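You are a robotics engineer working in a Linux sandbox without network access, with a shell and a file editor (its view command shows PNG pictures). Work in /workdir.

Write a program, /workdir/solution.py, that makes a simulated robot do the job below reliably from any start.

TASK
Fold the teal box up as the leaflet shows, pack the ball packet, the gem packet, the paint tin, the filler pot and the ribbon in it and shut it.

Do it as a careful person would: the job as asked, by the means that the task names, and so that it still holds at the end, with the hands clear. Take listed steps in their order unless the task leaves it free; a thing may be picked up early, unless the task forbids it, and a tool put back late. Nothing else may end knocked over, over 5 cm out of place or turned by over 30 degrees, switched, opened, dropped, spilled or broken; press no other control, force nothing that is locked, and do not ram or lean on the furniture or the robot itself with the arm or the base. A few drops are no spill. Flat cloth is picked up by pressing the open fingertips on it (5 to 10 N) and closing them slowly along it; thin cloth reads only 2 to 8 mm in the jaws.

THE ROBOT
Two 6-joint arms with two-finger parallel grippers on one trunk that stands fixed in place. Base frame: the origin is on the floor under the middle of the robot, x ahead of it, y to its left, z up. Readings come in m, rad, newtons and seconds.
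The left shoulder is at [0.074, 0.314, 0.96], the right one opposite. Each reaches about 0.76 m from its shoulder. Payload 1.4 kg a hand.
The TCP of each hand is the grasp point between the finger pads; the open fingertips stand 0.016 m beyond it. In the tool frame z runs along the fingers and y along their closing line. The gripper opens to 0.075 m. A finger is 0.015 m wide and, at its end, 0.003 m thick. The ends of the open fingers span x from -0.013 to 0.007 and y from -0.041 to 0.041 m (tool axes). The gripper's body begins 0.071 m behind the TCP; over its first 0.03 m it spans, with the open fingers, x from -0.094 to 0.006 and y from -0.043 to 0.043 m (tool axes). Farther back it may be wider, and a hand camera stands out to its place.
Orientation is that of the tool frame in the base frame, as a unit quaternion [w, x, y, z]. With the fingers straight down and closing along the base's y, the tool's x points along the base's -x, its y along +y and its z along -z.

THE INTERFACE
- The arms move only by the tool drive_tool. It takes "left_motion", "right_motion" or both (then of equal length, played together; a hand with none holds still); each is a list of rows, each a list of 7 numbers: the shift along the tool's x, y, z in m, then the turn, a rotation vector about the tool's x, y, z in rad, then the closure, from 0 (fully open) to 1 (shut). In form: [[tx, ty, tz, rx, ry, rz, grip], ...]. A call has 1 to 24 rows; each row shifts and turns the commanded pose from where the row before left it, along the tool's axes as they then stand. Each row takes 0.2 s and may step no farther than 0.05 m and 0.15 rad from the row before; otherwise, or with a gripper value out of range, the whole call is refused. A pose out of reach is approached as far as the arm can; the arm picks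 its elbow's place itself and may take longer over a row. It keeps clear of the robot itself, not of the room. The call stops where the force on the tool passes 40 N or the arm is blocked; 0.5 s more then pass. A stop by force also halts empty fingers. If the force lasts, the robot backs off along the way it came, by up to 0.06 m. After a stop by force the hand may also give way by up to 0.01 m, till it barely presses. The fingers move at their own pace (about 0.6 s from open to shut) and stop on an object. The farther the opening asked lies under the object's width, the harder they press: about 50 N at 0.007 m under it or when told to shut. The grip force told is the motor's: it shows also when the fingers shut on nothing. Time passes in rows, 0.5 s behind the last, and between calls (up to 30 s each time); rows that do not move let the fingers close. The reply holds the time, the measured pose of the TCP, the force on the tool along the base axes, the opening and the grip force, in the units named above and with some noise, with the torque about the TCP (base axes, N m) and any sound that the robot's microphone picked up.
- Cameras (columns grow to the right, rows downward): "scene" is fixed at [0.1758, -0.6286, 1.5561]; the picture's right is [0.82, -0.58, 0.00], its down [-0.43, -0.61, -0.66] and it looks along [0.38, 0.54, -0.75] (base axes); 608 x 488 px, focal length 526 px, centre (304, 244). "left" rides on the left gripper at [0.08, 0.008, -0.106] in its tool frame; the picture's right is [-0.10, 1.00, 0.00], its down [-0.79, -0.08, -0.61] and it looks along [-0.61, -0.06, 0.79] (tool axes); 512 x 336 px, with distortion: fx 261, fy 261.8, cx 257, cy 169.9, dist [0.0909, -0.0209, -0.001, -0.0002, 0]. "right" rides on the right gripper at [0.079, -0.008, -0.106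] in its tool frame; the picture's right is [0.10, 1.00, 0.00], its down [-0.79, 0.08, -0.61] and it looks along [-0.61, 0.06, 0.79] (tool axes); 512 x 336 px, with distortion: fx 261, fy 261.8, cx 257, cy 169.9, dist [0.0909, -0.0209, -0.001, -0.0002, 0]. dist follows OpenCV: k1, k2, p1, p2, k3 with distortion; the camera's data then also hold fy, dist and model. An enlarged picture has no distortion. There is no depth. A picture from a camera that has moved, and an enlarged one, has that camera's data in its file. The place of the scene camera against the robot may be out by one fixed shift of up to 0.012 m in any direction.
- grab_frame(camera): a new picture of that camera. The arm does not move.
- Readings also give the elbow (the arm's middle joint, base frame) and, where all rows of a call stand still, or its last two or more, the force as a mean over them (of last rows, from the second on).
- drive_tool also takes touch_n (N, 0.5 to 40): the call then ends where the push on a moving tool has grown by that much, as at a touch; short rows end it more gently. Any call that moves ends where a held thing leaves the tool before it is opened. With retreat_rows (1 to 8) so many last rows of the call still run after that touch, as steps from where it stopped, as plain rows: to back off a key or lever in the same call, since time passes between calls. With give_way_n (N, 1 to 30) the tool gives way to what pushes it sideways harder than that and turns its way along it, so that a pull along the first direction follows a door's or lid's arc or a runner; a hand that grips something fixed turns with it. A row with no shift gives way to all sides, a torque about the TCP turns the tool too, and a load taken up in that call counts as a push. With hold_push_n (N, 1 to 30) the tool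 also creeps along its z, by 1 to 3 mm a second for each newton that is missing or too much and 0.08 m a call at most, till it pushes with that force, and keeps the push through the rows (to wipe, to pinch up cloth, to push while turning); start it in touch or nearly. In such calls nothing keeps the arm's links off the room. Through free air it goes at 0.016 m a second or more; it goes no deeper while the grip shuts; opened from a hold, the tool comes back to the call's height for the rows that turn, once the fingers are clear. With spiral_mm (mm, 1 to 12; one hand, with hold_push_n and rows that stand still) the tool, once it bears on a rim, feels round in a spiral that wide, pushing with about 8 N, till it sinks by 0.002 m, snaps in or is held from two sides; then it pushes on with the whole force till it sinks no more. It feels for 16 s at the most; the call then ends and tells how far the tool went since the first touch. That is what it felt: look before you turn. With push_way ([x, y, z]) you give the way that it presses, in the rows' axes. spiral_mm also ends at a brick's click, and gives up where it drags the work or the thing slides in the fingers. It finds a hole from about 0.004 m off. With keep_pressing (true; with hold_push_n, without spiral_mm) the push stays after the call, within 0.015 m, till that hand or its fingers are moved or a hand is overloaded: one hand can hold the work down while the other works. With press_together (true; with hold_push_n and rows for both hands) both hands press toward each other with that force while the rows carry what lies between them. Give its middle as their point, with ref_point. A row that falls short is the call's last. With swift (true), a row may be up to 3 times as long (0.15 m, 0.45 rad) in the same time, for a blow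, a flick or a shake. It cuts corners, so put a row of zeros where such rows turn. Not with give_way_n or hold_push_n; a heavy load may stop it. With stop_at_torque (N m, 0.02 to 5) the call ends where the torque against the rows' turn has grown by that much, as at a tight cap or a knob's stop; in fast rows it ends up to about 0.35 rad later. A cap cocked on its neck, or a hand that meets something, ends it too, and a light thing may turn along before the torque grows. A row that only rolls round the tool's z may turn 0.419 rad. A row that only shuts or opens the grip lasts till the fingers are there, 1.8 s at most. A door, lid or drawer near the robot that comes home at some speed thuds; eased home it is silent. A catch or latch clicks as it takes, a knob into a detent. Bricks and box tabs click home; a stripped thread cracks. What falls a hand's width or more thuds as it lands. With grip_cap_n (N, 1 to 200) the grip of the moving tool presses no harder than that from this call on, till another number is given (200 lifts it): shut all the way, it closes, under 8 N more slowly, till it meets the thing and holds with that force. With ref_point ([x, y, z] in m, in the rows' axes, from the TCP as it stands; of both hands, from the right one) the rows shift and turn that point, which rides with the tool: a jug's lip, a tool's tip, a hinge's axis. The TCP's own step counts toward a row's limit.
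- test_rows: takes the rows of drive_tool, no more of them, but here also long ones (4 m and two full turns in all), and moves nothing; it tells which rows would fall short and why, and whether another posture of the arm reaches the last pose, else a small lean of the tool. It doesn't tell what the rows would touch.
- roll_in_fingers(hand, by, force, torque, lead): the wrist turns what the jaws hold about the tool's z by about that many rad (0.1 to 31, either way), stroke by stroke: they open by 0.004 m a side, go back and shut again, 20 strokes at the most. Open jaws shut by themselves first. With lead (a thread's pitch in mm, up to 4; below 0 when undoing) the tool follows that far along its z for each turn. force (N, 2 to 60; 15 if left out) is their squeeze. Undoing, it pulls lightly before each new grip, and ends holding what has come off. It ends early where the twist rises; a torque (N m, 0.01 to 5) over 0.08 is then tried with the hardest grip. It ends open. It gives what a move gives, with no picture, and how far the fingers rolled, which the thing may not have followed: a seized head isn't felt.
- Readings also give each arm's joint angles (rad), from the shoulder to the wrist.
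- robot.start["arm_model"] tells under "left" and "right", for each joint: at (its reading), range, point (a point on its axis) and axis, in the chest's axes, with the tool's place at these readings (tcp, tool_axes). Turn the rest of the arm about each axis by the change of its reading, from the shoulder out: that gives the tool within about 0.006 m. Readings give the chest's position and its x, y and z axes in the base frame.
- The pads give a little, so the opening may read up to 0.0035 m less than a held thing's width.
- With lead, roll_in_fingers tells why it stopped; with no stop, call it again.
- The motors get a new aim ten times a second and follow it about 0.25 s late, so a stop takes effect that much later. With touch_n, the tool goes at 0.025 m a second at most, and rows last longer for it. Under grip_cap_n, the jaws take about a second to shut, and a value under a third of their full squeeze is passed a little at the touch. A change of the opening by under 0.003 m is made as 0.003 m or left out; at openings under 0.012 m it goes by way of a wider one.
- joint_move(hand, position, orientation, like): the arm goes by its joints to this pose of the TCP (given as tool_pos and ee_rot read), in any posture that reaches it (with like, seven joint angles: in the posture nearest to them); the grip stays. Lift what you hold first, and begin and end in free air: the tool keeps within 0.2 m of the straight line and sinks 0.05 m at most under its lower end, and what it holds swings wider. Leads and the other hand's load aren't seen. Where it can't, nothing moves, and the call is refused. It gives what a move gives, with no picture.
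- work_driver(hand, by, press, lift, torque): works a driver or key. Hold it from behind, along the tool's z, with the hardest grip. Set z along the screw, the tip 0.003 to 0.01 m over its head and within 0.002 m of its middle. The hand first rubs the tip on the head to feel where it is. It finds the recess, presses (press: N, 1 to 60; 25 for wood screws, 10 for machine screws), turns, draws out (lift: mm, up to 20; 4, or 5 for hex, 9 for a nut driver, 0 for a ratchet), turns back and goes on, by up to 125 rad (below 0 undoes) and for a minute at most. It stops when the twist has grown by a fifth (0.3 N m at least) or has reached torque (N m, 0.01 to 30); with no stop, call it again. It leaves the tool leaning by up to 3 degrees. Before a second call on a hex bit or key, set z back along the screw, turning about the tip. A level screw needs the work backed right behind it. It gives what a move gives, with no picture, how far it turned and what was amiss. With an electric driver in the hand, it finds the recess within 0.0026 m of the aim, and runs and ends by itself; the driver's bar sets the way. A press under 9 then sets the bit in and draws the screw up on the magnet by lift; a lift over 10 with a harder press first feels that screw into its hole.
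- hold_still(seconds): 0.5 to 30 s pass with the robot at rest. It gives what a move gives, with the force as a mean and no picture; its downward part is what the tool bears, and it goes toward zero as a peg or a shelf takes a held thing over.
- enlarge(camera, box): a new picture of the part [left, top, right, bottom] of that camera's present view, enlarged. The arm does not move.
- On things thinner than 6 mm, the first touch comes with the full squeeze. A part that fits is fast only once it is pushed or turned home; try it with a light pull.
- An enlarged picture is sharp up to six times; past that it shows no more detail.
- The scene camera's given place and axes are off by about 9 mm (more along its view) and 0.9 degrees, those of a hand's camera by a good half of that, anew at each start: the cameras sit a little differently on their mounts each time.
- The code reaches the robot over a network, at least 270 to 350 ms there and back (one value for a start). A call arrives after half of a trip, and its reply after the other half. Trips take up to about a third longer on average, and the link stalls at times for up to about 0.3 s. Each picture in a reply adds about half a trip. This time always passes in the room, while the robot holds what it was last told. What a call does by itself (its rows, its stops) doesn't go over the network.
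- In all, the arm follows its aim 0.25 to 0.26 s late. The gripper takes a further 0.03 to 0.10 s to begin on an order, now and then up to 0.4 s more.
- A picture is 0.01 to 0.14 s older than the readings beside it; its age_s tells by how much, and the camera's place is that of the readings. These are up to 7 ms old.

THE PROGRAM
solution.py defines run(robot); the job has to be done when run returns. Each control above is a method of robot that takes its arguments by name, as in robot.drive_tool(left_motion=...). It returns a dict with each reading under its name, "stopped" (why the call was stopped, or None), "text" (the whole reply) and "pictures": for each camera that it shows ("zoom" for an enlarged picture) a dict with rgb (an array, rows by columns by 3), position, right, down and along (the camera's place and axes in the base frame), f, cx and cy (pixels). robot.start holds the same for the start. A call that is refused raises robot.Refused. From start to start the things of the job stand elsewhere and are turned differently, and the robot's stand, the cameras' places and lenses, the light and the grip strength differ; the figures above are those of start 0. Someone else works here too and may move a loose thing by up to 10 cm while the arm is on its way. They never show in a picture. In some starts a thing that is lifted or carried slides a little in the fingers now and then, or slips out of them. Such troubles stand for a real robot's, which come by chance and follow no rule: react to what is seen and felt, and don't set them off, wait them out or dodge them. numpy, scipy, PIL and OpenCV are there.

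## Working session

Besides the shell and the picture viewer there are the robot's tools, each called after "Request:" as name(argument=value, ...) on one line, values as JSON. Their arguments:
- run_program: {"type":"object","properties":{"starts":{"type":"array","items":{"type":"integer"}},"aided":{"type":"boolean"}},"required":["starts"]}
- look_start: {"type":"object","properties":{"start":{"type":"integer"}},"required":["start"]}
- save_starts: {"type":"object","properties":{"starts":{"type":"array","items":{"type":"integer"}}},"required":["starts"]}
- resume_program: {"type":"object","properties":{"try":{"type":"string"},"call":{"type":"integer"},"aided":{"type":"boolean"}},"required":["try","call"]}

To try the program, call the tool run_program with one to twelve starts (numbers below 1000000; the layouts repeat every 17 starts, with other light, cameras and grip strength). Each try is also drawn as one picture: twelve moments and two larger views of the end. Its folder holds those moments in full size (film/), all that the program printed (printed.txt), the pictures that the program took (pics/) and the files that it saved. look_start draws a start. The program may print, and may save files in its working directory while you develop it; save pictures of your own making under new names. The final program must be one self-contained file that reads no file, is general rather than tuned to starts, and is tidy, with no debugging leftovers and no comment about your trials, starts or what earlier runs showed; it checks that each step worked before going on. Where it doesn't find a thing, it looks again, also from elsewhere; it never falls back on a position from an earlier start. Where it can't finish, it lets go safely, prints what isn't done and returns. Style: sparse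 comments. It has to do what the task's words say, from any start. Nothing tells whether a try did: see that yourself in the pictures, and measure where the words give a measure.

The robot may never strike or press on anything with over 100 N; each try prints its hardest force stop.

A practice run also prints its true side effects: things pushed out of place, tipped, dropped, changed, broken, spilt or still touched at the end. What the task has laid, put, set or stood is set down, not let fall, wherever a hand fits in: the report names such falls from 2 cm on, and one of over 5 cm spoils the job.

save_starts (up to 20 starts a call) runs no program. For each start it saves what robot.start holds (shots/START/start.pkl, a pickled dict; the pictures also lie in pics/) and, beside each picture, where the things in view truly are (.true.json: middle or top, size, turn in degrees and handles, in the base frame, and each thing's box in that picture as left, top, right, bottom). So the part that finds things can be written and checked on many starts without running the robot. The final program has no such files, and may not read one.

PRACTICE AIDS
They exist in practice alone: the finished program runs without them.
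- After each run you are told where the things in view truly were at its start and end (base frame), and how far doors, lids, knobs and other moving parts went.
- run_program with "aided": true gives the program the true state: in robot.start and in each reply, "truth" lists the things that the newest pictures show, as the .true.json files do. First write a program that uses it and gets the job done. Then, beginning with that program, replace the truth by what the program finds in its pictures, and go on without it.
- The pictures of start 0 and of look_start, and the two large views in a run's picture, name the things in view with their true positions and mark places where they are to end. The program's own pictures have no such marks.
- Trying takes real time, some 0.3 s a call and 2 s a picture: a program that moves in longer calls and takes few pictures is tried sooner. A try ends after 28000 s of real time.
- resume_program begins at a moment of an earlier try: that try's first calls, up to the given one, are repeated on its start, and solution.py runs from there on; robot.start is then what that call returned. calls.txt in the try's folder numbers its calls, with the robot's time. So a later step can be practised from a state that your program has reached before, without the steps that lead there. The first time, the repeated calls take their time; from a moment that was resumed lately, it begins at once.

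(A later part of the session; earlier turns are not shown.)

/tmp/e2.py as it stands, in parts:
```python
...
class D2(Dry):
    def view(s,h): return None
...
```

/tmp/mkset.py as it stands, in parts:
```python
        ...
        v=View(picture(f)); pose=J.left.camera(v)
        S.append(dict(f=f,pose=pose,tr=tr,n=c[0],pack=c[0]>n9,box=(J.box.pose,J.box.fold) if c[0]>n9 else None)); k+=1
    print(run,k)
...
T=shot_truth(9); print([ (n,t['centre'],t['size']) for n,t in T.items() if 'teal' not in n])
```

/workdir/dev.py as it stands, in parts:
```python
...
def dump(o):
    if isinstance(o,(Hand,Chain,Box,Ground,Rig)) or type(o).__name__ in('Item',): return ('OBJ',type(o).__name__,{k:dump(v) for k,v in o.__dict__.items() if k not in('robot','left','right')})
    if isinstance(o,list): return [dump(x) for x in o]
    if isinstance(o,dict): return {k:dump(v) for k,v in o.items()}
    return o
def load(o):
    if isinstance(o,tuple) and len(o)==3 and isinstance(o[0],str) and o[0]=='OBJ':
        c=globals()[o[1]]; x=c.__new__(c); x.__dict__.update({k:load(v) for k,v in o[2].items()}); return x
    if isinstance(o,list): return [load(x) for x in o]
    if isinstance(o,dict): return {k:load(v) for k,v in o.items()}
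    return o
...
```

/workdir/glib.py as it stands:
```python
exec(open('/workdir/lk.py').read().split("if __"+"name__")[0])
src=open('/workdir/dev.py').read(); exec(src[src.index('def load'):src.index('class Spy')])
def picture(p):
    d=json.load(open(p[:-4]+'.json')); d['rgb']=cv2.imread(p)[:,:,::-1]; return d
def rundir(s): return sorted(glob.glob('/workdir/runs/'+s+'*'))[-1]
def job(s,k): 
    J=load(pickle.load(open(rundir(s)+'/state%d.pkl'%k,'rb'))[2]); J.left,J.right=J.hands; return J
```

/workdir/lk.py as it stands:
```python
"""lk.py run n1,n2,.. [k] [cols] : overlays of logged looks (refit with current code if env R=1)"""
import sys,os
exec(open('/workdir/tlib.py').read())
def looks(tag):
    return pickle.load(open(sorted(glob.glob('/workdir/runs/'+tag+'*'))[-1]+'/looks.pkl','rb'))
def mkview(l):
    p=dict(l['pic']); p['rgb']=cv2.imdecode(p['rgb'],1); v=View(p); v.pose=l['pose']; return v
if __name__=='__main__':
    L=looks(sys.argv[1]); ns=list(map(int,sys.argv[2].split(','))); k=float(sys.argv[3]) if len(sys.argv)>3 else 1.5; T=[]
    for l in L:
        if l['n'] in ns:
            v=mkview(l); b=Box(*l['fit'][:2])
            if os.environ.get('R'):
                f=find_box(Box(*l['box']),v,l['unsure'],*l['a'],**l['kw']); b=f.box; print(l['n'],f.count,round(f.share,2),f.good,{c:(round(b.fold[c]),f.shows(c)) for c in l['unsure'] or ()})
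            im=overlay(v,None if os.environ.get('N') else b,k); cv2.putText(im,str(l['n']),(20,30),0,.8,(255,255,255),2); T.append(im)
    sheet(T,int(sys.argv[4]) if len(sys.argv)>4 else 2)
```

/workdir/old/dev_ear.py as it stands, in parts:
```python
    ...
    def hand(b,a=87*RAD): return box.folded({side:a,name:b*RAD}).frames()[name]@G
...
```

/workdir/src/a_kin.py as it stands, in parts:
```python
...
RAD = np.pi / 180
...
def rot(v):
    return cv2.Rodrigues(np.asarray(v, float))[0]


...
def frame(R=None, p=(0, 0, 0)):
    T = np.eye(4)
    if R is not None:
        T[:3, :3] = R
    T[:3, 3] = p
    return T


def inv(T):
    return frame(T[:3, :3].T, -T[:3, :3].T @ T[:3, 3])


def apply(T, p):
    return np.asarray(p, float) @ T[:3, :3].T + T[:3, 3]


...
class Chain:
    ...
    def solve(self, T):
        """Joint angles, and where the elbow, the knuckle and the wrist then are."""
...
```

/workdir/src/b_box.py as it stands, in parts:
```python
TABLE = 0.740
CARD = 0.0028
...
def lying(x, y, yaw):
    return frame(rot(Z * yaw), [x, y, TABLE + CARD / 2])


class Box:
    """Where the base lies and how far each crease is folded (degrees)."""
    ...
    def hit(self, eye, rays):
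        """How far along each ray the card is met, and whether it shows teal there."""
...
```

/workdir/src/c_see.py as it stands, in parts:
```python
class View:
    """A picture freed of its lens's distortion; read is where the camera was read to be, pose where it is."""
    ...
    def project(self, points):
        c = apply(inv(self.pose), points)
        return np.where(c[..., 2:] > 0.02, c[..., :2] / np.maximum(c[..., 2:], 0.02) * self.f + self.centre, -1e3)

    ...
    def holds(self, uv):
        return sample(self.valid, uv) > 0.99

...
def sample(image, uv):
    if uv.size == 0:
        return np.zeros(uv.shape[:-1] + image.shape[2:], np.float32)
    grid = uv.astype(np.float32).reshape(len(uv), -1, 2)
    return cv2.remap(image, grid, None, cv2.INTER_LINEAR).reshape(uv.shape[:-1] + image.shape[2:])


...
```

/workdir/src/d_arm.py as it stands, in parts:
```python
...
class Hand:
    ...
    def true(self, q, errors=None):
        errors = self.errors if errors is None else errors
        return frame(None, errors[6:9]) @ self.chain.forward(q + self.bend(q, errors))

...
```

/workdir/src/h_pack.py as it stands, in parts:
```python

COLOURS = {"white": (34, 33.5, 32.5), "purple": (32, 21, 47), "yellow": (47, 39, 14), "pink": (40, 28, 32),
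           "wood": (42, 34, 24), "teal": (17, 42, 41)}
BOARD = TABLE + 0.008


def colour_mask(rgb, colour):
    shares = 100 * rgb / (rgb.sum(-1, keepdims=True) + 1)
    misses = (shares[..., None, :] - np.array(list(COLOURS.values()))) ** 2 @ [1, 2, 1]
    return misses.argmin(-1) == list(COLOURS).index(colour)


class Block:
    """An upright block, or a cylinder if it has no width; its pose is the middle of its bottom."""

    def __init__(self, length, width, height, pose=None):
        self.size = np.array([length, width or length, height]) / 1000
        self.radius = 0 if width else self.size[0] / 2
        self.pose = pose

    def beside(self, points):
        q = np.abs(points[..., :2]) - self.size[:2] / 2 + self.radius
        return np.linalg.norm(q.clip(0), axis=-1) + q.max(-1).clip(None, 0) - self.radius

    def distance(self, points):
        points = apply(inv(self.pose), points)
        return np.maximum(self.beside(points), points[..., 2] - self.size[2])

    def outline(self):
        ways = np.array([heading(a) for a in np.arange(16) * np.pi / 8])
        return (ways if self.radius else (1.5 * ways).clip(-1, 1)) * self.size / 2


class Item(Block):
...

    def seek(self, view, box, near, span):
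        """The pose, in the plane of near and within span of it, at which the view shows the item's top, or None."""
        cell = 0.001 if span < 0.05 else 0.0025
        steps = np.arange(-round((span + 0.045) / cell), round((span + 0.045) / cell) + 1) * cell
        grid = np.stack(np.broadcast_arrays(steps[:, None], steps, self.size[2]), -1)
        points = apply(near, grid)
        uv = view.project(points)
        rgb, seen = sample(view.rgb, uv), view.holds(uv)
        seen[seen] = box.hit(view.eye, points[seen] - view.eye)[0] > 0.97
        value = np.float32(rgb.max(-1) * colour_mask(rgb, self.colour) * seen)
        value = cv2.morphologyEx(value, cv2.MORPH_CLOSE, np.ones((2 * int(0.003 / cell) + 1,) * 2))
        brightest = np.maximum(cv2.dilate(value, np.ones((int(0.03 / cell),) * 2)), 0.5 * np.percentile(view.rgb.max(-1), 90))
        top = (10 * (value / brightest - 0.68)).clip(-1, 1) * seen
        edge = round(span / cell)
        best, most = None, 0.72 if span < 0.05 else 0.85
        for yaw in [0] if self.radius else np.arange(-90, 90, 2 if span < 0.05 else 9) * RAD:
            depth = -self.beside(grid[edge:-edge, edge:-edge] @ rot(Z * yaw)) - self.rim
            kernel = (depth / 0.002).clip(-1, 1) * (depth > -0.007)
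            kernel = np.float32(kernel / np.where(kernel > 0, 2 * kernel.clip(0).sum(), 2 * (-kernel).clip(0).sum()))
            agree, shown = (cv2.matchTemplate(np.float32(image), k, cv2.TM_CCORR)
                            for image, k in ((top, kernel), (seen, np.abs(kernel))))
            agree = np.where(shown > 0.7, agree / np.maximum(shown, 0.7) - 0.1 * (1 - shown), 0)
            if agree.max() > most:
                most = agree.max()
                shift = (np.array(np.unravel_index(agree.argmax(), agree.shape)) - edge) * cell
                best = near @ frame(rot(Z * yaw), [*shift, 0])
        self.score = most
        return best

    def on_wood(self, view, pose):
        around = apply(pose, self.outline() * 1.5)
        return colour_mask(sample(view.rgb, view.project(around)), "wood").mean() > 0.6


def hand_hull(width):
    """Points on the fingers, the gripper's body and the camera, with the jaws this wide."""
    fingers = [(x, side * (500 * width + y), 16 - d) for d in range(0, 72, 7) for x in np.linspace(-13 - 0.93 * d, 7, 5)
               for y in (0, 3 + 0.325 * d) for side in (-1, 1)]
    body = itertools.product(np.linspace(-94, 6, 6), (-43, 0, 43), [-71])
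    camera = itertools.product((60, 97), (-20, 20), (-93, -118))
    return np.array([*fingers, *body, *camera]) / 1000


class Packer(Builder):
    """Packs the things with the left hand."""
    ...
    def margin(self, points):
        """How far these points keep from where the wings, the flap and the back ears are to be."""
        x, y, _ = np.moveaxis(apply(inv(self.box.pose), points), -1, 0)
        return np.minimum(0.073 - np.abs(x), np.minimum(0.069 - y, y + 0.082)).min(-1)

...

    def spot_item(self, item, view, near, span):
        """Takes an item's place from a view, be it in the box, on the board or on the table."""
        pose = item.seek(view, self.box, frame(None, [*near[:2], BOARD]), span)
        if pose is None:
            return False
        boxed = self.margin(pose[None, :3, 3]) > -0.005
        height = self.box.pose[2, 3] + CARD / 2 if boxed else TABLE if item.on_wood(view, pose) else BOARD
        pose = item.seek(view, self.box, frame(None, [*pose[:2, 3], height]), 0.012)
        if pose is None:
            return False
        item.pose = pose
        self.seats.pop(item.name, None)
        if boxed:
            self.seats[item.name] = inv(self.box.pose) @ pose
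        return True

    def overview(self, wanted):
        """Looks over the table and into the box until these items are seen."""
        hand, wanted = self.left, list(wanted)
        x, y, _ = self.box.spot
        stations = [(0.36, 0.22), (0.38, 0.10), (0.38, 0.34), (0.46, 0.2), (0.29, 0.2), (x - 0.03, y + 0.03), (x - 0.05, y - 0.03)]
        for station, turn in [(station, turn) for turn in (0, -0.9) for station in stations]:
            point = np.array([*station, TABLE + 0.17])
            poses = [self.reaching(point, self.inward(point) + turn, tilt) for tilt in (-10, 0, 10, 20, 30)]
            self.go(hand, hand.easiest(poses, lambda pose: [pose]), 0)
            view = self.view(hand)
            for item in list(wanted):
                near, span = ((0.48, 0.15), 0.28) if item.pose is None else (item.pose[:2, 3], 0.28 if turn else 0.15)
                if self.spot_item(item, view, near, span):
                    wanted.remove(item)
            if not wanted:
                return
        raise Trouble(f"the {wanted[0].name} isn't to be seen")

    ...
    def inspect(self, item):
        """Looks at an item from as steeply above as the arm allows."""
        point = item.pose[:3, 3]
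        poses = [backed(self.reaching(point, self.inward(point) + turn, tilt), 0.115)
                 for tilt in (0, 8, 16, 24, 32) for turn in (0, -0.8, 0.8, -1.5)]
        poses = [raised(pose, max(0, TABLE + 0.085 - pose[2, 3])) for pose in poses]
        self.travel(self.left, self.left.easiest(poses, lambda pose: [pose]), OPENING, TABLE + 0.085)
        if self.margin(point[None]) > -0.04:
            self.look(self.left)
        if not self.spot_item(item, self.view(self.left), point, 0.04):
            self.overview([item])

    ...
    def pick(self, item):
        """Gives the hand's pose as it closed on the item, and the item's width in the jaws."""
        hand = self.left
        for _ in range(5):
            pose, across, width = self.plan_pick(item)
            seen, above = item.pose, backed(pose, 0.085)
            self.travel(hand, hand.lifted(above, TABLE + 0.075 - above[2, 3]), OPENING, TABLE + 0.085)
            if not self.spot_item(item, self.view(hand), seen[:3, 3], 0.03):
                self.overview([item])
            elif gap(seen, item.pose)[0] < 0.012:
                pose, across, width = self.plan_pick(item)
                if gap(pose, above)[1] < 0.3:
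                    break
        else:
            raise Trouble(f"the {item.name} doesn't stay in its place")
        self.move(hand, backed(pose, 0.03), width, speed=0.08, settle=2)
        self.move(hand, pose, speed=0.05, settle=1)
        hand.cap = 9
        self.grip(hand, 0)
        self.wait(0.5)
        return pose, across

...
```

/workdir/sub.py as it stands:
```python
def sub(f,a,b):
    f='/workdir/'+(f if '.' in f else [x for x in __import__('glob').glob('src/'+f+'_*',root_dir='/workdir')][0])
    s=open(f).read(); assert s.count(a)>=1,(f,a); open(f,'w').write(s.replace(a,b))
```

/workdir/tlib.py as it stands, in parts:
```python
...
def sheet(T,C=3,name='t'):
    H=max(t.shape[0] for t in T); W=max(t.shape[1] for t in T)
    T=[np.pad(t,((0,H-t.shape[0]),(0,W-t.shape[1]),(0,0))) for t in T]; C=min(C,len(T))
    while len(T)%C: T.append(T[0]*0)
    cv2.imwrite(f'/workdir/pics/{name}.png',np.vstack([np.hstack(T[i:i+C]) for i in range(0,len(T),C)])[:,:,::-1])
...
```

```bash
cd /workdir && cp -r src old/src_ctx9 && python3 - <<'E'
import re
s=open('src/h_pack.py').read()
a=s.index('    def seek(self'); b=s.index('    def on_wood')
s=s[:a]+'''    def matches(self, view, box, near, span):
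        """The best few scores and poses of the item in a view, in the plane of near and within span of it."""
        cell, turn = (0.001, 2) if span < 0.03 else (0.0025, 12)
        edge, half = round(span / cell), round(0.05 / cell)
        steps = np.arange(-edge - half, edge + half + 1) * cell
        grid = np.stack(np.broadcast_arrays(steps[:, None], steps, self.size[2]), -1)
        points = apply(near, grid)
        uv = view.project(points)
        rgb, seen = sample(view.rgb, uv), view.holds(uv)
        seen[seen] = box.hit(view.eye, points[seen] - view.eye)[0] > 0.97
        value = np.float32(rgb.max(-1) * colour_mask(rgb, self.colour) * seen)
        value = cv2.morphologyEx(value, cv2.MORPH_CLOSE, np.ones((2 * int(0.003 / cell) + 1,) * 2))
        brightest = np.maximum(cv2.dilate(value, np.ones((int(0.03 / cell),) * 2)), 0.5 * np.percentile(view.rgb.max(-1), 90))
        top = (10 * (value / brightest - 0.68)).clip(-1, 1) * seen
        # the item's side may have any colour
        eye, patch = apply(inv(near), view.eye), grid[edge:-edge, edge:-edge]
        side = eye * self.size[2] / eye[2] * (span < 0.05)
        yaws, scores = [0] if self.radius else np.arange(-90, 90, turn) * RAD, []
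        for yaw in yaws:
            away = [self.beside((patch - share * side) @ rot(Z * yaw)) for share in (0, 0.5, 1)]
            inside = (-(away[0] + self.rim) / 0.002).clip(0, 1)
            outside = (np.min(away, 0) / 0.002).clip(0, 1) * (np.min(away, 0) < 0.007)
            kernel = np.float32(inside / inside.sum() - outside / outside.sum()) / 2
            agree, shown = (cv2.matchTemplate(np.float32(image), k, cv2.TM_CCORR)
                            for image, k in ((top, kernel), (seen, np.abs(kernel))))
            scores.append(np.where(shown > 0.7, agree / np.maximum(shown, 0.7) - 0.1 * (1 - shown), 0))
        best, which = np.max(scores, 0), np.argmax(scores, 0)
        peaks = np.argwhere(best == cv2.dilate(best, np.ones((int(0.04 / cell),) * 2)))
        return [(best[i, j], near @ frame(rot(Z * yaws[which[i, j]]), [(i - edge) * cell, (j - edge) * cell, 0]))
                for i, j in sorted(peaks, key=lambda peak: -best[tuple(peak)])[:3]]

'''+s[b:]
a=s.index('    def spot_item'); b=s.index('    def overview')
s=s[:a]+'''    def spot_item(self, item, view, near, span):
        """Takes an item's place from a view, be it in the box, on the board or on the table."""
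        found = []
        for score, pose in item.matches(view, self.box, frame(None, [*near[:2], BOARD]), span):
            if score > 0.5:
                boxed = self.margin(pose[None, :3, 3]) > -0.005
                height = self.box.pose[2, 3] + CARD / 2 if boxed else TABLE if item.on_wood(view, pose) else BOARD
                alike = [(*other.matches(view, self.box, frame(None, [*pose[:2, 3], height]), 0.014)[0], other)
                         for other in self.items if other.colour == item.colour]
                score, pose, best = max(alike, key=lambda match: match[0])
                if best is item and score > (0.74 if span < 0.05 else 0.86):
                    found.append((score, pose, boxed))
        if not found:
            return False
        item.score, item.pose, boxed = max(found, key=lambda match: match[0])
        self.seats.pop(item.name, None)
        if boxed:
            self.seats[item.name] = inv(self.box.pose) @ item.pose
        return True

'''+s[b:]
open('src/h_pack.py','w').write(s)
E
cat > /tmp/t2.py <<'E'
exec(open('/workdir/glib.py').read())
class R: pass
r=R(); r.start=pickle.load(open('shots/7/start.pkl','rb')); P=Packer(r)
S=pickle.load(open('/tmp/itemset.pkl','rb')); part=int(sys.argv[1]); out=[]
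for k,s in enumerate(S):
    if k%2!=part or (not s['pack'] and k%3): continue
    v=View(picture(s['f'])); v.pose=s['pose']; P.box=Box(*s['box']) if s['box'] else Box(lying(.4,-.6,0)); t0=time.time()
    for it in P.items:
        t=s['tr'].get(it.name); it.pose=None
        ok=P.spot_item(it,v,(.48,.15),.28)
        c=np.array(t['centre']) if t else None
        out.append(dict(k=k,f=s['f'],name=it.name,ok=ok,score=it.score if ok else 0,pose=it.pose,t=t,steep=(v.eye[2]-c[2])/np.linalg.norm(v.eye-c) if t else 0,dist=np.linalg.norm(v.eye-c) if t else 0,pack=s['pack']))
    out[-1]['time']=time.time()-t0
pickle.dump(out,open('/tmp/t2_%d.pkl'%part,'wb'))
E
cat > /tmp/t2r.py <<'E'
import pickle,numpy as np,collections
np.set_printoptions(suppress=True,linewidth=200,precision=2)
O=sum((pickle.load(open('/tmp/t2_%d.pkl'%p,'rb')) for p in (0,1)),[])
print('time',np.mean([o['time'] for o in O if 'time' in o]))
by=collections.defaultdict(list)
for o in O:
    t=o['t']; tag=o['f'].split('/')[3]+'/'+o['f'].split('/')[-1][:3]
    if o['ok']:
        if t is None: print('no truth',tag,o['name'],round(o['score'],2),o['pose'][:3,3]); continue
        e=(o['pose'][:2,3]-t['centre'][:2])*1e3
        if np.linalg.norm(e)>32: print('FALSE',tag,o['name'],round(o['score'],2),o['pose'][:3,3],t['centre']); continue
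    if t and o['dist']<.36 and o['steep']>.7 and t['centre'][2]<.765:
        b=t['box']
        if min(b[0],b[1])>8 and b[2]<504 and b[3]<328: by[(o['f'].split('/')[3],o['name'])].append(o['score'])
for run in sorted({k[0] for k in by}):
    print(run,' | '.join('%s %d/%d %.2f'%(n[:4],sum(s>0 for s in v),len(v),np.median([s for s in v if s] or [0])) for (r,n),v in sorted(by.items()) if r==run))
E
export OMP_NUM_THREADS=1; time (python3 /tmp/t2.py 0 & python3 /tmp/t2.py 1; wait); python3 /tmp/t2r.py
```

```text
time 3.1702357200389737
real	5m44.044s
user	11m9.145s
sys	0m1.551s
Traceback (most recent call last):
  File "/tmp/t2r.py", line 13, in <module>
    b=t['box']
      ~^^^^^^^
KeyError: 'box'
```

```bash
cd /workdir && python3 - <<'E'
s=open('/tmp/t2r.py').read()
s=s.replace("        b=t['box']\n        if min(b[0],b[1])>8 and b[2]<504 and b[3]<328: by","        by")
open('/tmp/t2r.py','w').write(s)
E
python3 /tmp/t2r.py
```

```text
time 3.1702357200389737
FALSE 068_start5/360 paint tin 0.94 [ 0.58 -0.03  0.75] [0.365, 0.146, 0.758]
FALSE 069_start11/179 paint tin 0.9 [0.45 0.11 0.75] [0.357, 0.254, 0.758]
FALSE 070_start4/274 paint tin 0.95 [0.49 0.14 0.75] [0.63, 0.226, 0.758]
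FALSE 070_start4/636 ball packet 0.88 [ 0.46 -0.03  0.74] [0.424, -0.025, 0.825]
FALSE 070_start7/720 ball packet 0.89 [ 0.47 -0.02  0.74] [0.423, -0.002, 0.825]
FALSE 070_start7/759 paint tin 0.92 [0.71 0.05 0.75] [0.561, 0.179, 0.758]
FALSE 070_start7/811 ball packet 0.89 [0.7  0.04 0.75] [0.422, -0.001, 0.753]
FALSE 070_start4/635 ball packet 0.88 [ 0.46 -0.03  0.74] [0.424, -0.025, 0.825]
no truth 070_start4/765 paint tin 0.93 [0.76 0.01 0.75]
FALSE 070_start7/719 ball packet 0.89 [ 0.47 -0.02  0.74] [0.423, -0.002, 0.825]
FALSE 070_start9/733 ball packet 0.91 [0.68 0.28 0.75] [0.686, 0.229, 0.758]
FALSE 070_start9/733 paint tin 0.89 [0.69 0.28 0.75] [0.518, 0.23, 0.758]
FALSE 070_start9/741 paint tin 0.93 [0.69 0.28 0.75] [0.518, 0.23, 0.758]
FALSE 070_start9/766 ball packet 0.91 [0.68 0.28 0.75] [0.686, 0.229, 0.758]
FALSE 070_start9/766 paint tin 0.88 [0.69 0.28 0.75] [0.518, 0.23, 0.758]
068_start12 ball 0/2 0.00 | fill 0/1 0.00 | gem  0/2 0.00 | pain 0/2 0.00 | ribb 0/2 0.00
068_start3 ball 1/3 0.97 | gem  0/1 0.00 | pain 0/2 0.00 | ribb 0/2 0.00
068_start5 fill 1/3 1.00 | pain 1/1 0.98
068_start7 ball 0/3 0.00 | fill 0/2 0.00 | gem  0/2 0.00 | pain 0/2 0.00 | ribb 0/3 0.00
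069_start0 ribb 0/1 0.00
069_start1 ball 0/1 0.00 | fill 1/1 0.99 | pain 0/2 0.00 | ribb 0/1 0.00
069_start11 ball 0/1 0.00 | fill 0/2 0.00 | gem  0/2 0.00 | pain 0/1 0.00 | ribb 0/1 0.00
069_start14 ball 0/2 0.00 | fill 0/2 0.00 | gem  0/2 0.00 | ribb 0/1 0.00
069_start15 ball 0/2 0.00 | gem  0/1 0.00 | ribb 0/1 0.00
069_start2 ball 0/2 0.00 | fill 0/2 0.00 | pain 0/2 0.00
069_start7 ball 0/2 0.00 | fill 0/2 0.00 | gem  0/2 0.00 | pain 0/2 0.00 | ribb 0/2 0.00
069_start9 fill 1/1 0.99 | gem  0/1 0.00 | pain 0/1 0.00 | ribb 0/1 0.00
070_start0 ribb 0/1 0.00
070_start14 ball 0/1 0.00 | fill 0/2 0.00 | gem  0/2 0.00 | ribb 0/1 0.00
070_start2 ball 6/12 0.99 | fill 3/5 0.99 | gem  7/8 0.99 | pain 5/10 0.99 | ribb 6/10 1.00
070_start4 ball 33/37 0.98 | fill 10/28 0.97 | gem  32/37 0.98 | pain 18/26 0.95 | ribb 19/23 0.99
070_start7 ball 28/41 0.98 | fill 12/25 0.93 | gem  29/35 0.98 | pain 20/30 0.96 | ribb 20/33 1.00
070_start9 fill 1/6 0.87 | gem  0/4 0.00 | pain 5/6 0.99 | ribb 0/4 0.00
```

```bash
cd /workdir && cat > /tmp/t3.py <<'E'
exec(open('/workdir/glib.py').read())
class R: pass
r=R(); r.start=pickle.load(open('shots/7/start.pkl','rb')); P=Packer(r)
S=pickle.load(open('/tmp/itemset.pkl','rb')); T=[]
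def show(tag,name,xy=None):
    s=[s for s in S if s['f'].split('/')[3]+'/'+s['f'].split('/')[-1][:3]==tag][0]
    v=View(picture(s['f'])); v.pose=s['pose']; P.box=Box(*s['box']) if s['box'] else Box(lying(.4,-.6,0))
    it=[i for i in P.items if i.name.startswith(name)][0]; xy=xy or s['tr'][it.name]['centre'][:2]
    near=frame(None,[*xy,BOARD]); sc,pose=it.matches(v,P.box,near,.028)[0]
    st=np.arange(-70,71)*.001; g=apply(pose,np.stack(np.broadcast_arrays(st[:,None],st,it.size[2]),-1)); rgb=sample(v.rgb,v.project(g))
    im=np.hstack([rgb.astype('u1'),(colour_mask(rgb,it.colour)*rgb.max(-1))[...,None].repeat(3,-1).astype('u1')]).copy()
    for p in it.outline(): cv2.circle(im,(int(70+p[1]*1e3),int(70+p[0]*1e3)),1,(255,0,0),-1)
    cv2.putText(im,'%s %s %.2f'%(tag[4:],name,sc),(2,12),0,.4,(0,255,0),1); T.append(cv2.resize(im,None,fx=1.3,fy=1.3))
    print(tag,name,round(sc,2),rgb[55:86:10,70].round().tolist())
for a in eval(sys.argv[1]): show(*a)
sheet(T,4)
E
python3 /tmp/t3.py "[('068_start5/360','pain',(.58,-.03)),('069_start11/179','pain',(.45,.11)),('070_start4/274','pain',(.49,.14)),('070_start7/759','pain',(.71,.05)),('070_start7/811','ball',(.7,.04)),('070_start4/765','pain',(.76,.01)),('070_start9/733','ball',(.68,.28)),('070_start9/741','pain',(.69,.28)),('070_start9/735','gem'),('070_start9/735','ribb'),('070_start9/735','fill'),('070_start9/735','ball'),('070_start9/739','gem'),('070_start9/739','ribb'),('070_start9/739','fill'),('070_start9/739','ball')]" 2>&1 | tail -20; python3 -c "
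import pickle
S=pickle.load(open('/tmp/itemset.pkl','rb')); print([s['f'].split('/')[-1][:3] for s in S if '070_start9' in s['f'] and s['pack']])"
```

```text
068_start5/360 pain 0.94 [[185.0, 172.0, 160.0], [208.0, 194.0, 181.0], [222.0, 210.0, 196.0], [225.0, 213.0, 200.0]]
069_start11/179 pain 0.9 [[213.0, 223.0, 223.0], [245.0, 251.0, 246.0], [150.0, 167.0, 178.0], [246.0, 252.0, 245.0]]
070_start4/274 pain 0.95 [[172.0, 173.0, 176.0], [169.0, 171.0, 178.0], [124.0, 131.0, 144.0], [148.0, 149.0, 153.0]]
070_start7/759 pain 0.92 [[135.0, 135.0, 133.0], [138.0, 139.0, 138.0], [141.0, 142.0, 139.0], [153.0, 142.0, 129.0]]
070_start7/811 ball 0.89 [[148.0, 149.0, 147.0], [142.0, 144.0, 142.0], [136.0, 137.0, 136.0], [130.0, 131.0, 130.0]]
070_start4/765 pain 0.93 [[139.0, 135.0, 132.0], [141.0, 136.0, 135.0], [146.0, 141.0, 137.0], [147.0, 134.0, 120.0]]
070_start9/733 ball 0.91 [[116.0, 118.0, 122.0], [116.0, 118.0, 123.0], [109.0, 109.0, 115.0], [102.0, 102.0, 103.0]]
070_start9/741 pain 0.92 [[117.0, 119.0, 123.0], [113.0, 115.0, 119.0], [109.0, 108.0, 111.0], [106.0, 100.0, 95.0]]
070_start9/735 gem 0.65 [[207.0, 147.0, 246.0], [225.0, 179.0, 236.0], [217.0, 177.0, 236.0], [200.0, 130.0, 243.0]]
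070_start9/735 ribb 0.44 [[152.0, 80.0, 107.0], [245.0, 214.0, 228.0], [254.0, 254.0, 254.0], [251.0, 240.0, 246.0]]
070_start9/735 fill 0.13 [[136.0, 136.0, 139.0], [132.0, 118.0, 79.0], [241.0, 224.0, 104.0], [255.0, 255.0, 183.0]]
070_start9/735 ball 0.95 [[254.0, 254.0, 254.0], [233.0, 238.0, 242.0], [236.0, 237.0, 240.0], [243.0, 247.0, 250.0]]
070_start9/739 gem 0.03 [[63.0, 62.0, 59.0], [60.0, 60.0, 56.0], [63.0, 62.0, 61.0], [65.0, 64.0, 64.0]]
070_start9/739 ribb 0.37 [[145.0, 74.0, 101.0], [255.0, 233.0, 248.0], [255.0, 241.0, 254.0], [251.0, 228.0, 241.0]]
070_start9/739 fill 0.17 [[255.0, 253.0, 128.0], [254.0, 255.0, 143.0], [255.0, 254.0, 142.0], [251.0, 251.0, 142.0]]
070_start9/739 ball 0.89 [[225.0, 221.0, 214.0], [255.0, 255.0, 255.0], [233.0, 238.0, 241.0], [217.0, 220.0, 225.0]]
['733', '735', '737', '739', '741', '743', '745', '747', '749', '751', '753', '756', '758', '760', '766']
```

View /workdir/pics/t.png

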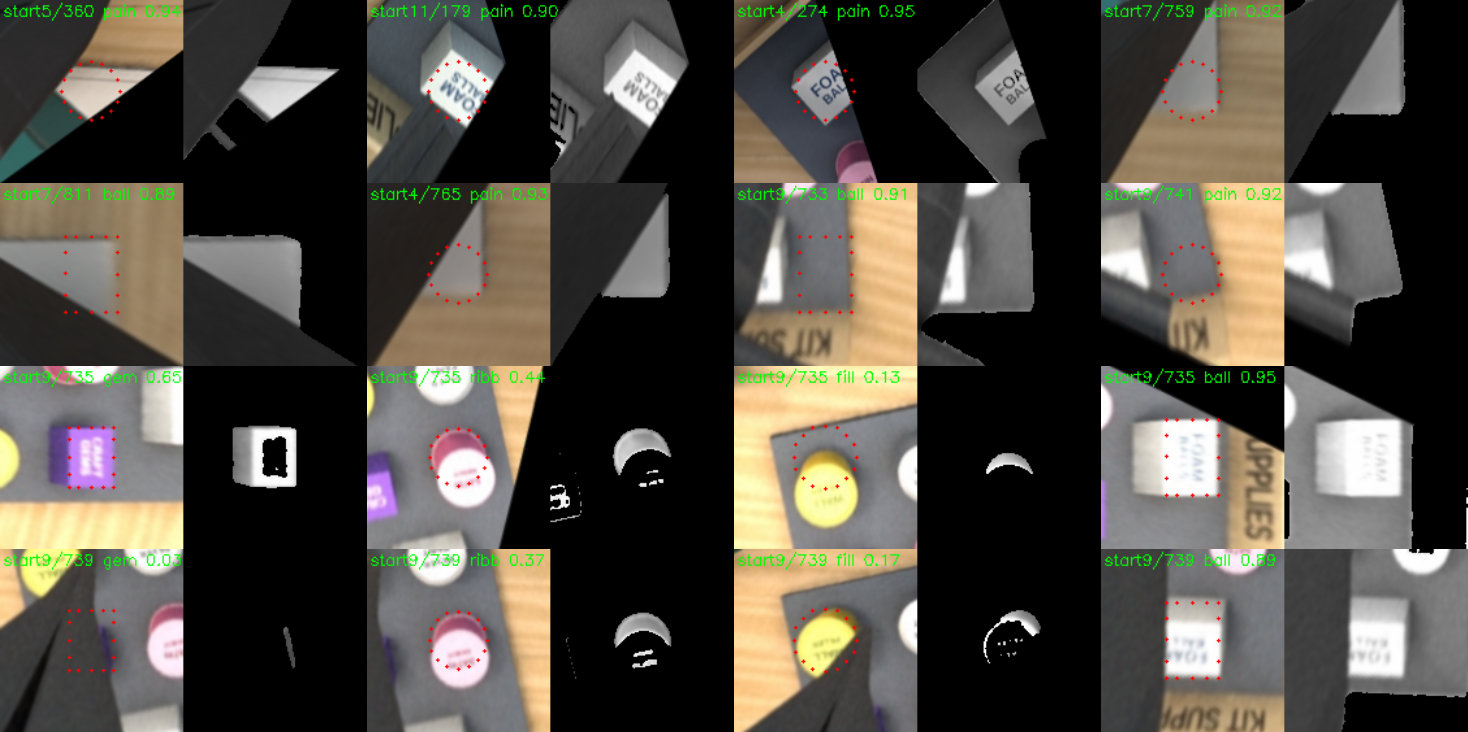

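```bash
cd /workdir && python3 - <<'E'
import sys; sys.path.insert(0,'.')
from sub import sub
s=open('src/h_pack.py').read()
a=s.index('COLOURS ='); b=s.index('class Block')
s=s[:a]+'''BOARD = TABLE + 0.008


def colours(rgb):
    r, g, b = np.moveaxis(rgb / (rgb.max(-1, keepdims=True) + 5), -1, 0)
    magenta, warm = np.minimum(r, b) - g > 0.04, (r > 0.9 * g) & (g - b > 0.13)
    yellow = warm & (2 * g - r - b > 0.22)
    return {"purple": magenta & (b > r), "pink": magenta & (b <= r), "yellow": yellow, "wood": warm & ~yellow,
            "white": ~magenta & (np.ptp([r, g, b], axis=0) < 0.18)}


'''+s[b:]
a=s.index('        value = np.float32(rgb.max(-1) * colour_mask'); b=s.index("        # the item's side may")
s=s[:a]+'''        masks = colours(rgb)
        value = np.float32(rgb.max(-1) * (masks[self.colour] | masks["white"]) * seen)
        brightest = np.maximum(cv2.dilate(value, np.ones((int(0.03 / cell),) * 2)), 0.7 * np.percentile(view.rgb.max(-1), 90))
        top = (10 * (value / brightest - 0.68)).clip(-1, 1)
        if self.colour != "white":
            top = np.where(masks[self.colour] & (value > 0.3 * brightest), 1, top)
        top = cv2.morphologyEx(np.float32(top), cv2.MORPH_CLOSE, np.ones((2 * int(0.003 / cell) + 1,) * 2)) * seen
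'''+s[b:]
a=s.index('    def on_wood'); b=s.index('def hand_hull')
s=s[:a]+'''    def shade(self, view, pose):
        """The colour that the view shows on the item; a bright top may be washed out."""
        points = [apply(pose, self.outline() * share + Z * self.size[2] * level)
                  for share in (0.2, 0.4, 0.6, 0.8) for level in (1, 0.6, 0.2)]
        masks = colours(sample(view.rgb, view.project(np.array(points))))
        colour = max(("purple", "pink", "yellow"), key=lambda name: masks[name].mean())
        return colour if masks[colour].mean() > 0.08 else "white"

    def on_wood(self, view, pose):
        around = apply(pose, self.outline() * 1.5)
        return colours(sample(view.rgb, view.project(around)))["wood"].mean() > 0.6


'''+s[b:]
s=s.replace('''            scores.append(np.where(shown > 0.7, agree / np.maximum(shown, 0.7) - 0.1 * (1 - shown), 0))''','''            scores.append(agree / np.maximum(shown, 0.5) - 0.7 * (1 - shown))''')
s=s.replace('''            if score > 0.5:
''','''            if score > 0.5 and item.shade(view, pose) == item.colour:
''')
s=s.replace('''    def spot_item(self''','''    def peek(self):
        """The left camera's view, less what the hand hides."""
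        view, hull = self.view(self.left), hand_hull(self.left.opening + 0.001)
        fingers, body = hull[hull[:, 2] > -0.06], hull[hull[:, 2] == -0.071]
        for part in (fingers[fingers[:, 1] > 0], fingers[fingers[:, 1] < 0], np.r_[body, body - 0.035 * Z]):
            outline = cv2.convexHull(np.int32(view.project(apply(self.left.pose, part))))
            cv2.fillConvexPoly(view.valid, outline, 0)
        view.valid = cv2.erode(view.valid, np.ones((9, 9)))
        return view

    def spot_item(self''')
s=s.replace("view = self.view(hand)\n            for item","view = self.peek()\n            for item").replace("self.spot_item(item, self.view(self.left), point","self.spot_item(item, self.peek(), point").replace("self.spot_item(item, self.view(hand), seen","self.spot_item(item, self.peek(), seen")
s=s.replace('''            view = self.view(hand)
            seen = item.seek(view, self.box, hand.pose @ hold, 0.02)
            if seen is not None:
                hold = inv(hand.pose) @ seen
''','')
open('src/h_pack.py','w').write(s)
s=open('/tmp/mkset.py').read()
s=s.replace("S.append(dict(f=f,","w=[d[3]['left_gripper_width'] for d in C if d[0]<c[0] and 'left_gripper_width' in d[3]][-1]; hp=J.left.true(J.left.chain.solve(v.read@inv(J.left.mount))[0])\n        S.append(dict(w=w,hp=hp,f=f,")
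open('/tmp/mkset.py','w').write(s)
open('/tmp/pk.py','w').write('''
exec(open('/workdir/glib.py').read())
class R: pass
r=R(); r.start=pickle.load(open('shots/7/start.pkl','rb')); P=Packer(r)
S=pickle.load(open('/tmp/itemset.pkl','rb'))
def getview(s):
    v=View(picture(s['f'])); v.pose=s['pose']; P.box=Box(*s['box']) if s['box'] else Box(lying(.4,-.6,0))
    P.view=lambda h:v; P.left=R(); P.left.opening=s['w']; P.left.pose=s['hp']; return P.peek()
def tag(s): return s['f'].split('/')[3]+'/'+s['f'].split('/')[-1][:3]
''')
E
python3 /tmp/mkset.py >/dev/null; cat > /tmp/t4.py <<'E'
exec(open('/tmp/pk.py').read()); T=[]
for s in [s for s in S if s['pack']][5::24]:
    v=getview(s); im=v.rgb.astype('u1').copy(); im[v.valid<.5,0]=160; T.append(im)
sheet(T[:6],3)
E
python3 /tmp/t4.py
```

```text
(no output)
```

View /workdir/pics/t.png

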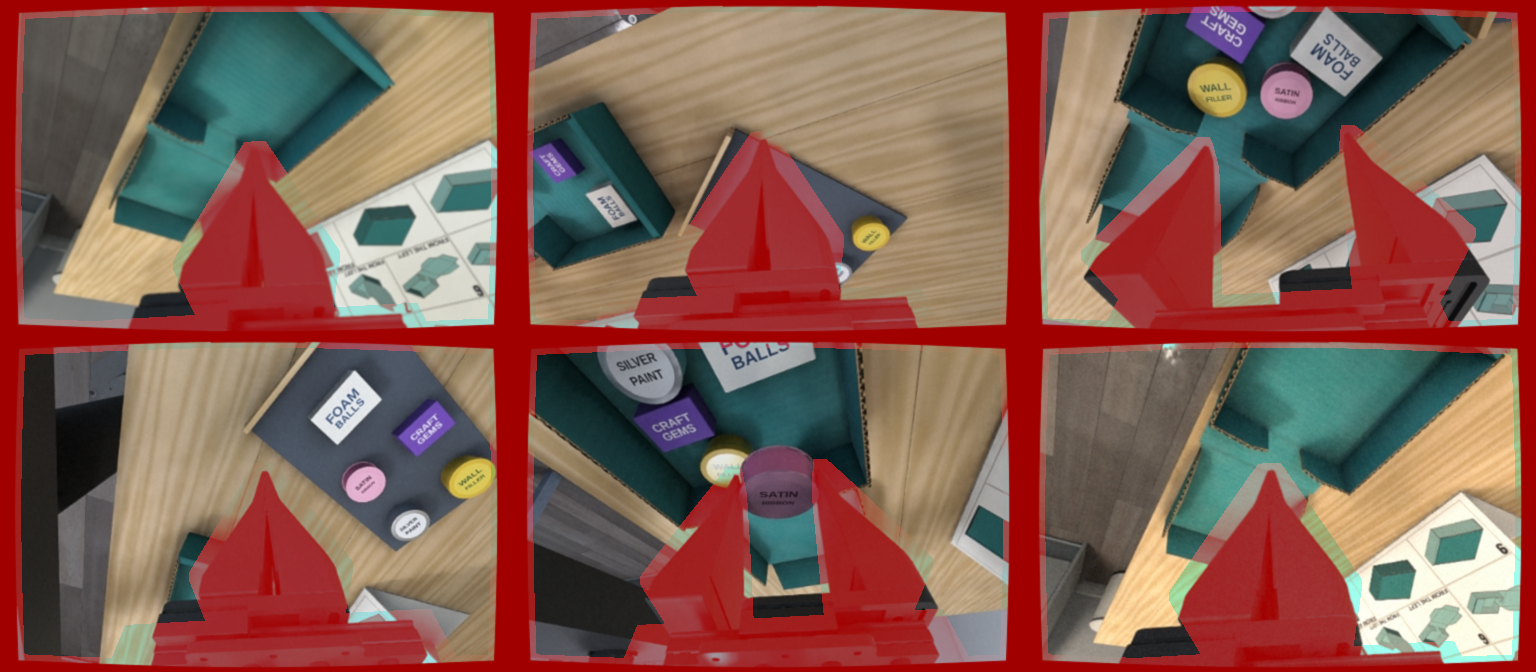

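```bash
cd /workdir && cat > /tmp/t2.py <<'E'
exec(open('/tmp/pk.py').read()); part=int(sys.argv[1]); out=[]
for k,s in enumerate(S):
    if k%2!=part: continue
    v=getview(s); t0=time.time()
    def vis(it):
        t=s['tr'].get(it.name)
        if not t or t['centre'][2]>.765: return False
        p=apply(frame(rot(Z*t['yaw']*RAD),np.array(t['centre'])+Z*.01),it.outline()*1.3)
        return v.holds(v.project(p)).all() and (P.box.hit(v.eye,p-v.eye)[0]>.97).all() and np.linalg.norm(v.eye-t['centre'])<.45
    V=[vis(it) for it in P.items]
    if not any(V) and k%5: continue
    for it,seen in zip(P.items,V):
        t=s['tr'].get(it.name); it.pose=None
        ok=P.spot_item(it,v,(.48,.15),.28)
        c=np.array(t['centre']) if t else None
        out.append(dict(k=k,f=s['f'],vis=seen,name=it.name,ok=ok,score=it.score if ok else 0,pose=it.pose,t=t,steep=(v.eye[2]-c[2])/np.linalg.norm(v.eye-c) if t else 0,dist=np.linalg.norm(v.eye-c) if t else 0,pack=s['pack']))
    out[-1]['time']=time.time()-t0
pickle.dump(out,open('/tmp/t2_%d.pkl'%part,'wb'))
E
python3 - <<'E'
s=open('/tmp/t2r.py').read()
s=s.replace("if t and o['dist']<.36 and o['steep']>.7 and t['centre'][2]<.765:","if o['vis'] and not o['ok']: M.append((tag,o['name'][:4]))\n    if o['vis']:").replace("by=coll","M=[]; by=coll")+"print(M)\n"
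open('/tmp/t2r.py','w').write(s)
E
export OMP_NUM_THREADS=1; time (python3 /tmp/t2.py 0 & python3 /tmp/t2.py 1; wait); python3 /tmp/t2r.py
```

```text
time 2.24812361832821
068_start5 fill 1/1 1.00
069_start1 fill 0/2 0.00
069_start14 ball 1/1 0.99
069_start2 pain 1/1 0.95
069_start9 fill 1/1 1.00
070_start2 ball 3/3 1.00 | fill 4/4 0.94 | gem  5/5 0.99 | pain 7/7 0.99 | ribb 6/6 0.97
070_start4 ball 11/11 1.00 | fill 23/25 0.98 | gem  9/17 0.99 | pain 17/17 0.95 | ribb 13/26 0.89
070_start7 ball 15/15 0.94 | fill 18/18 0.99 | gem  8/16 1.00 | pain 8/8 0.98 | ribb 14/15 1.00
070_start9 fill 5/5 0.95 | gem  1/3 0.89 | pain 4/4 0.99 | ribb 2/3 0.91
[('069_start1/429', 'fill'), ('070_start4/664', 'ribb'), ('070_start4/732', 'gem '), ('070_start4/763', 'gem '), ('070_start4/775', 'gem '), ('070_start4/788', 'ribb'), ('070_start4/791', 'fill'), ('070_start4/791', 'ribb'), ('070_start4/797', 'gem '), ('070_start4/797', 'ribb'), ('070_start4/803', 'ribb'), ('070_start4/808', 'ribb'), ('070_start7/782', 'gem '), ('070_start7/821', 'gem '), ('070_start7/843', 'gem '), ('070_start9/735', 'gem '), ('070_start9/747', 'gem '), ('069_start1/658', 'fill'), ('070_start4/665', 'ribb'), ('070_start4/708', 'ribb'), ('070_start4/733', 'gem '), ('070_start4/776', 'gem '), ('070_start4/789', 'ribb'), ('070_start4/792', 'fill'), ('070_start4/792', 'ribb'), ('070_start4/798', 'gem '), ('070_start4/798', 'ribb'), ('070_start4/806', 'gem '), ('070_start4/806', 'ribb'), ('070_start4/809', 'ribb'), ('070_start7/781', 'gem '), ('070_start7/820', 'gem '), ('070_start7/842', 'gem '), ('070_start7/846', 'gem '), ('070_start7/846', 'ribb'), ('070_start7/885', 'gem '), ('070_start9/741', 'ribb')]
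real	3m13.027s
user	6m12.180s
sys	0m1.880s
```

```bash
cd /workdir && cat > /tmp/t3.py <<'E'
exec(open('/tmp/pk.py').read()); T=[]
def show(tg,name,xy=None):
    s=[s for s in S if tag(s)==tg][0]; v=getview(s)
    it=[i for i in P.items if i.name.startswith(name)][0]; xy=xy or s['tr'][it.name]['centre'][:2]
    near=frame(None,[*xy,BOARD if s['tr'][it.name]['centre'][2]>.756 else .743]); sc,pose=it.matches(v,P.box,near,.028)[0]
    st=np.arange(-70,71)*.001; g=apply(pose,np.stack(np.broadcast_arrays(st[:,None],st,it.size[2]),-1)); rgb=sample(v.rgb,v.project(g)); m=colours(rgb)
    im=np.hstack([rgb.astype('u1'),np.stack([m[it.colour]*255,m['white']*rgb.max(-1),(1-v.holds(v.project(g)))*255],-1).astype('u1')]).copy()
    for p in it.outline(): cv2.circle(im,(int(70+p[1]*1e3),int(70+p[0]*1e3)),1,(255,0,0),-1)
    cv2.putText(im,'%s %s %.2f %s'%(tg[4:],name,sc,it.shade(v,pose)),(2,12),0,.4,(0,255,0),1); T.append(cv2.resize(im,None,fx=1.3,fy=1.3))
    print(tg,name,round(sc,2),rgb[55:86:10,70].round().tolist(),np.percentile(v.rgb.max(-1),90).round())
for a in eval(sys.argv[1]): show(*a)
sheet(T,4)
E
python3 /tmp/t3.py "[('069_start1/429', 'fill'), ('070_start4/664', 'ribb'), ('070_start4/732', 'gem '), ('070_start4/763', 'gem '), ('070_start4/788', 'ribb'), ('070_start4/791', 'fill'), ('070_start4/803', 'ribb'), ('070_start7/782', 'gem '), ('070_start7/846', 'ribb'), ('070_start9/735', 'gem '),('070_start9/747', 'gem '),('070_start9/741', 'ribb')]"
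```

```text
069_start1/429 fill 0.82 [[226.0, 208.0, 93.0], [165.0, 163.0, 73.0], [139.0, 146.0, 66.0], [234.0, 215.0, 96.0]] 185.0
070_start4/664 ribb 0.81 [[194.0, 138.0, 166.0], [204.0, 150.0, 177.0], [218.0, 163.0, 193.0], [192.0, 150.0, 173.0]] 168.0
070_start4/732 gem  0.82 [[89.0, 66.0, 141.0], [105.0, 86.0, 145.0], [103.0, 82.0, 145.0], [95.0, 68.0, 147.0]] 179.0
070_start4/763 gem  0.79 [[108.0, 78.0, 159.0], [134.0, 111.0, 171.0], [129.0, 104.0, 168.0], [127.0, 97.0, 173.0]] 182.0
070_start4/788 ribb 0.84 [[196.0, 145.0, 172.0], [130.0, 90.0, 110.0], [171.0, 123.0, 148.0], [188.0, 136.0, 163.0]] 196.0
070_start4/791 fill 0.74 [[229.0, 216.0, 167.0], [211.0, 213.0, 200.0], [235.0, 235.0, 238.0], [234.0, 234.0, 237.0]] 164.0
070_start4/803 ribb 0.77 [[217.0, 156.0, 184.0], [163.0, 108.0, 132.0], [189.0, 132.0, 157.0], [204.0, 144.0, 169.0]] 170.0
070_start7/782 gem  0.87 [[71.0, 53.0, 119.0], [70.0, 56.0, 114.0], [84.0, 70.0, 129.0], [79.0, 59.0, 132.0]] 201.0
070_start7/846 ribb 0.8 [[214.0, 157.0, 184.0], [168.0, 115.0, 140.0], [168.0, 116.0, 139.0], [206.0, 150.0, 176.0]] 176.0
070_start9/735 gem  0.7 [[237.0, 193.0, 252.0], [246.0, 221.0, 251.0], [248.0, 226.0, 252.0], [198.0, 130.0, 242.0]] 254.0
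070_start9/747 gem  0.82 [[214.0, 163.0, 244.0], [211.0, 168.0, 236.0], [193.0, 143.0, 231.0], [176.0, 115.0, 228.0]] 253.0
070_start9/741 ribb 0.78 [[254.0, 239.0, 253.0], [240.0, 190.0, 206.0], [243.0, 194.0, 209.0], [255.0, 237.0, 249.0]] 253.0
```

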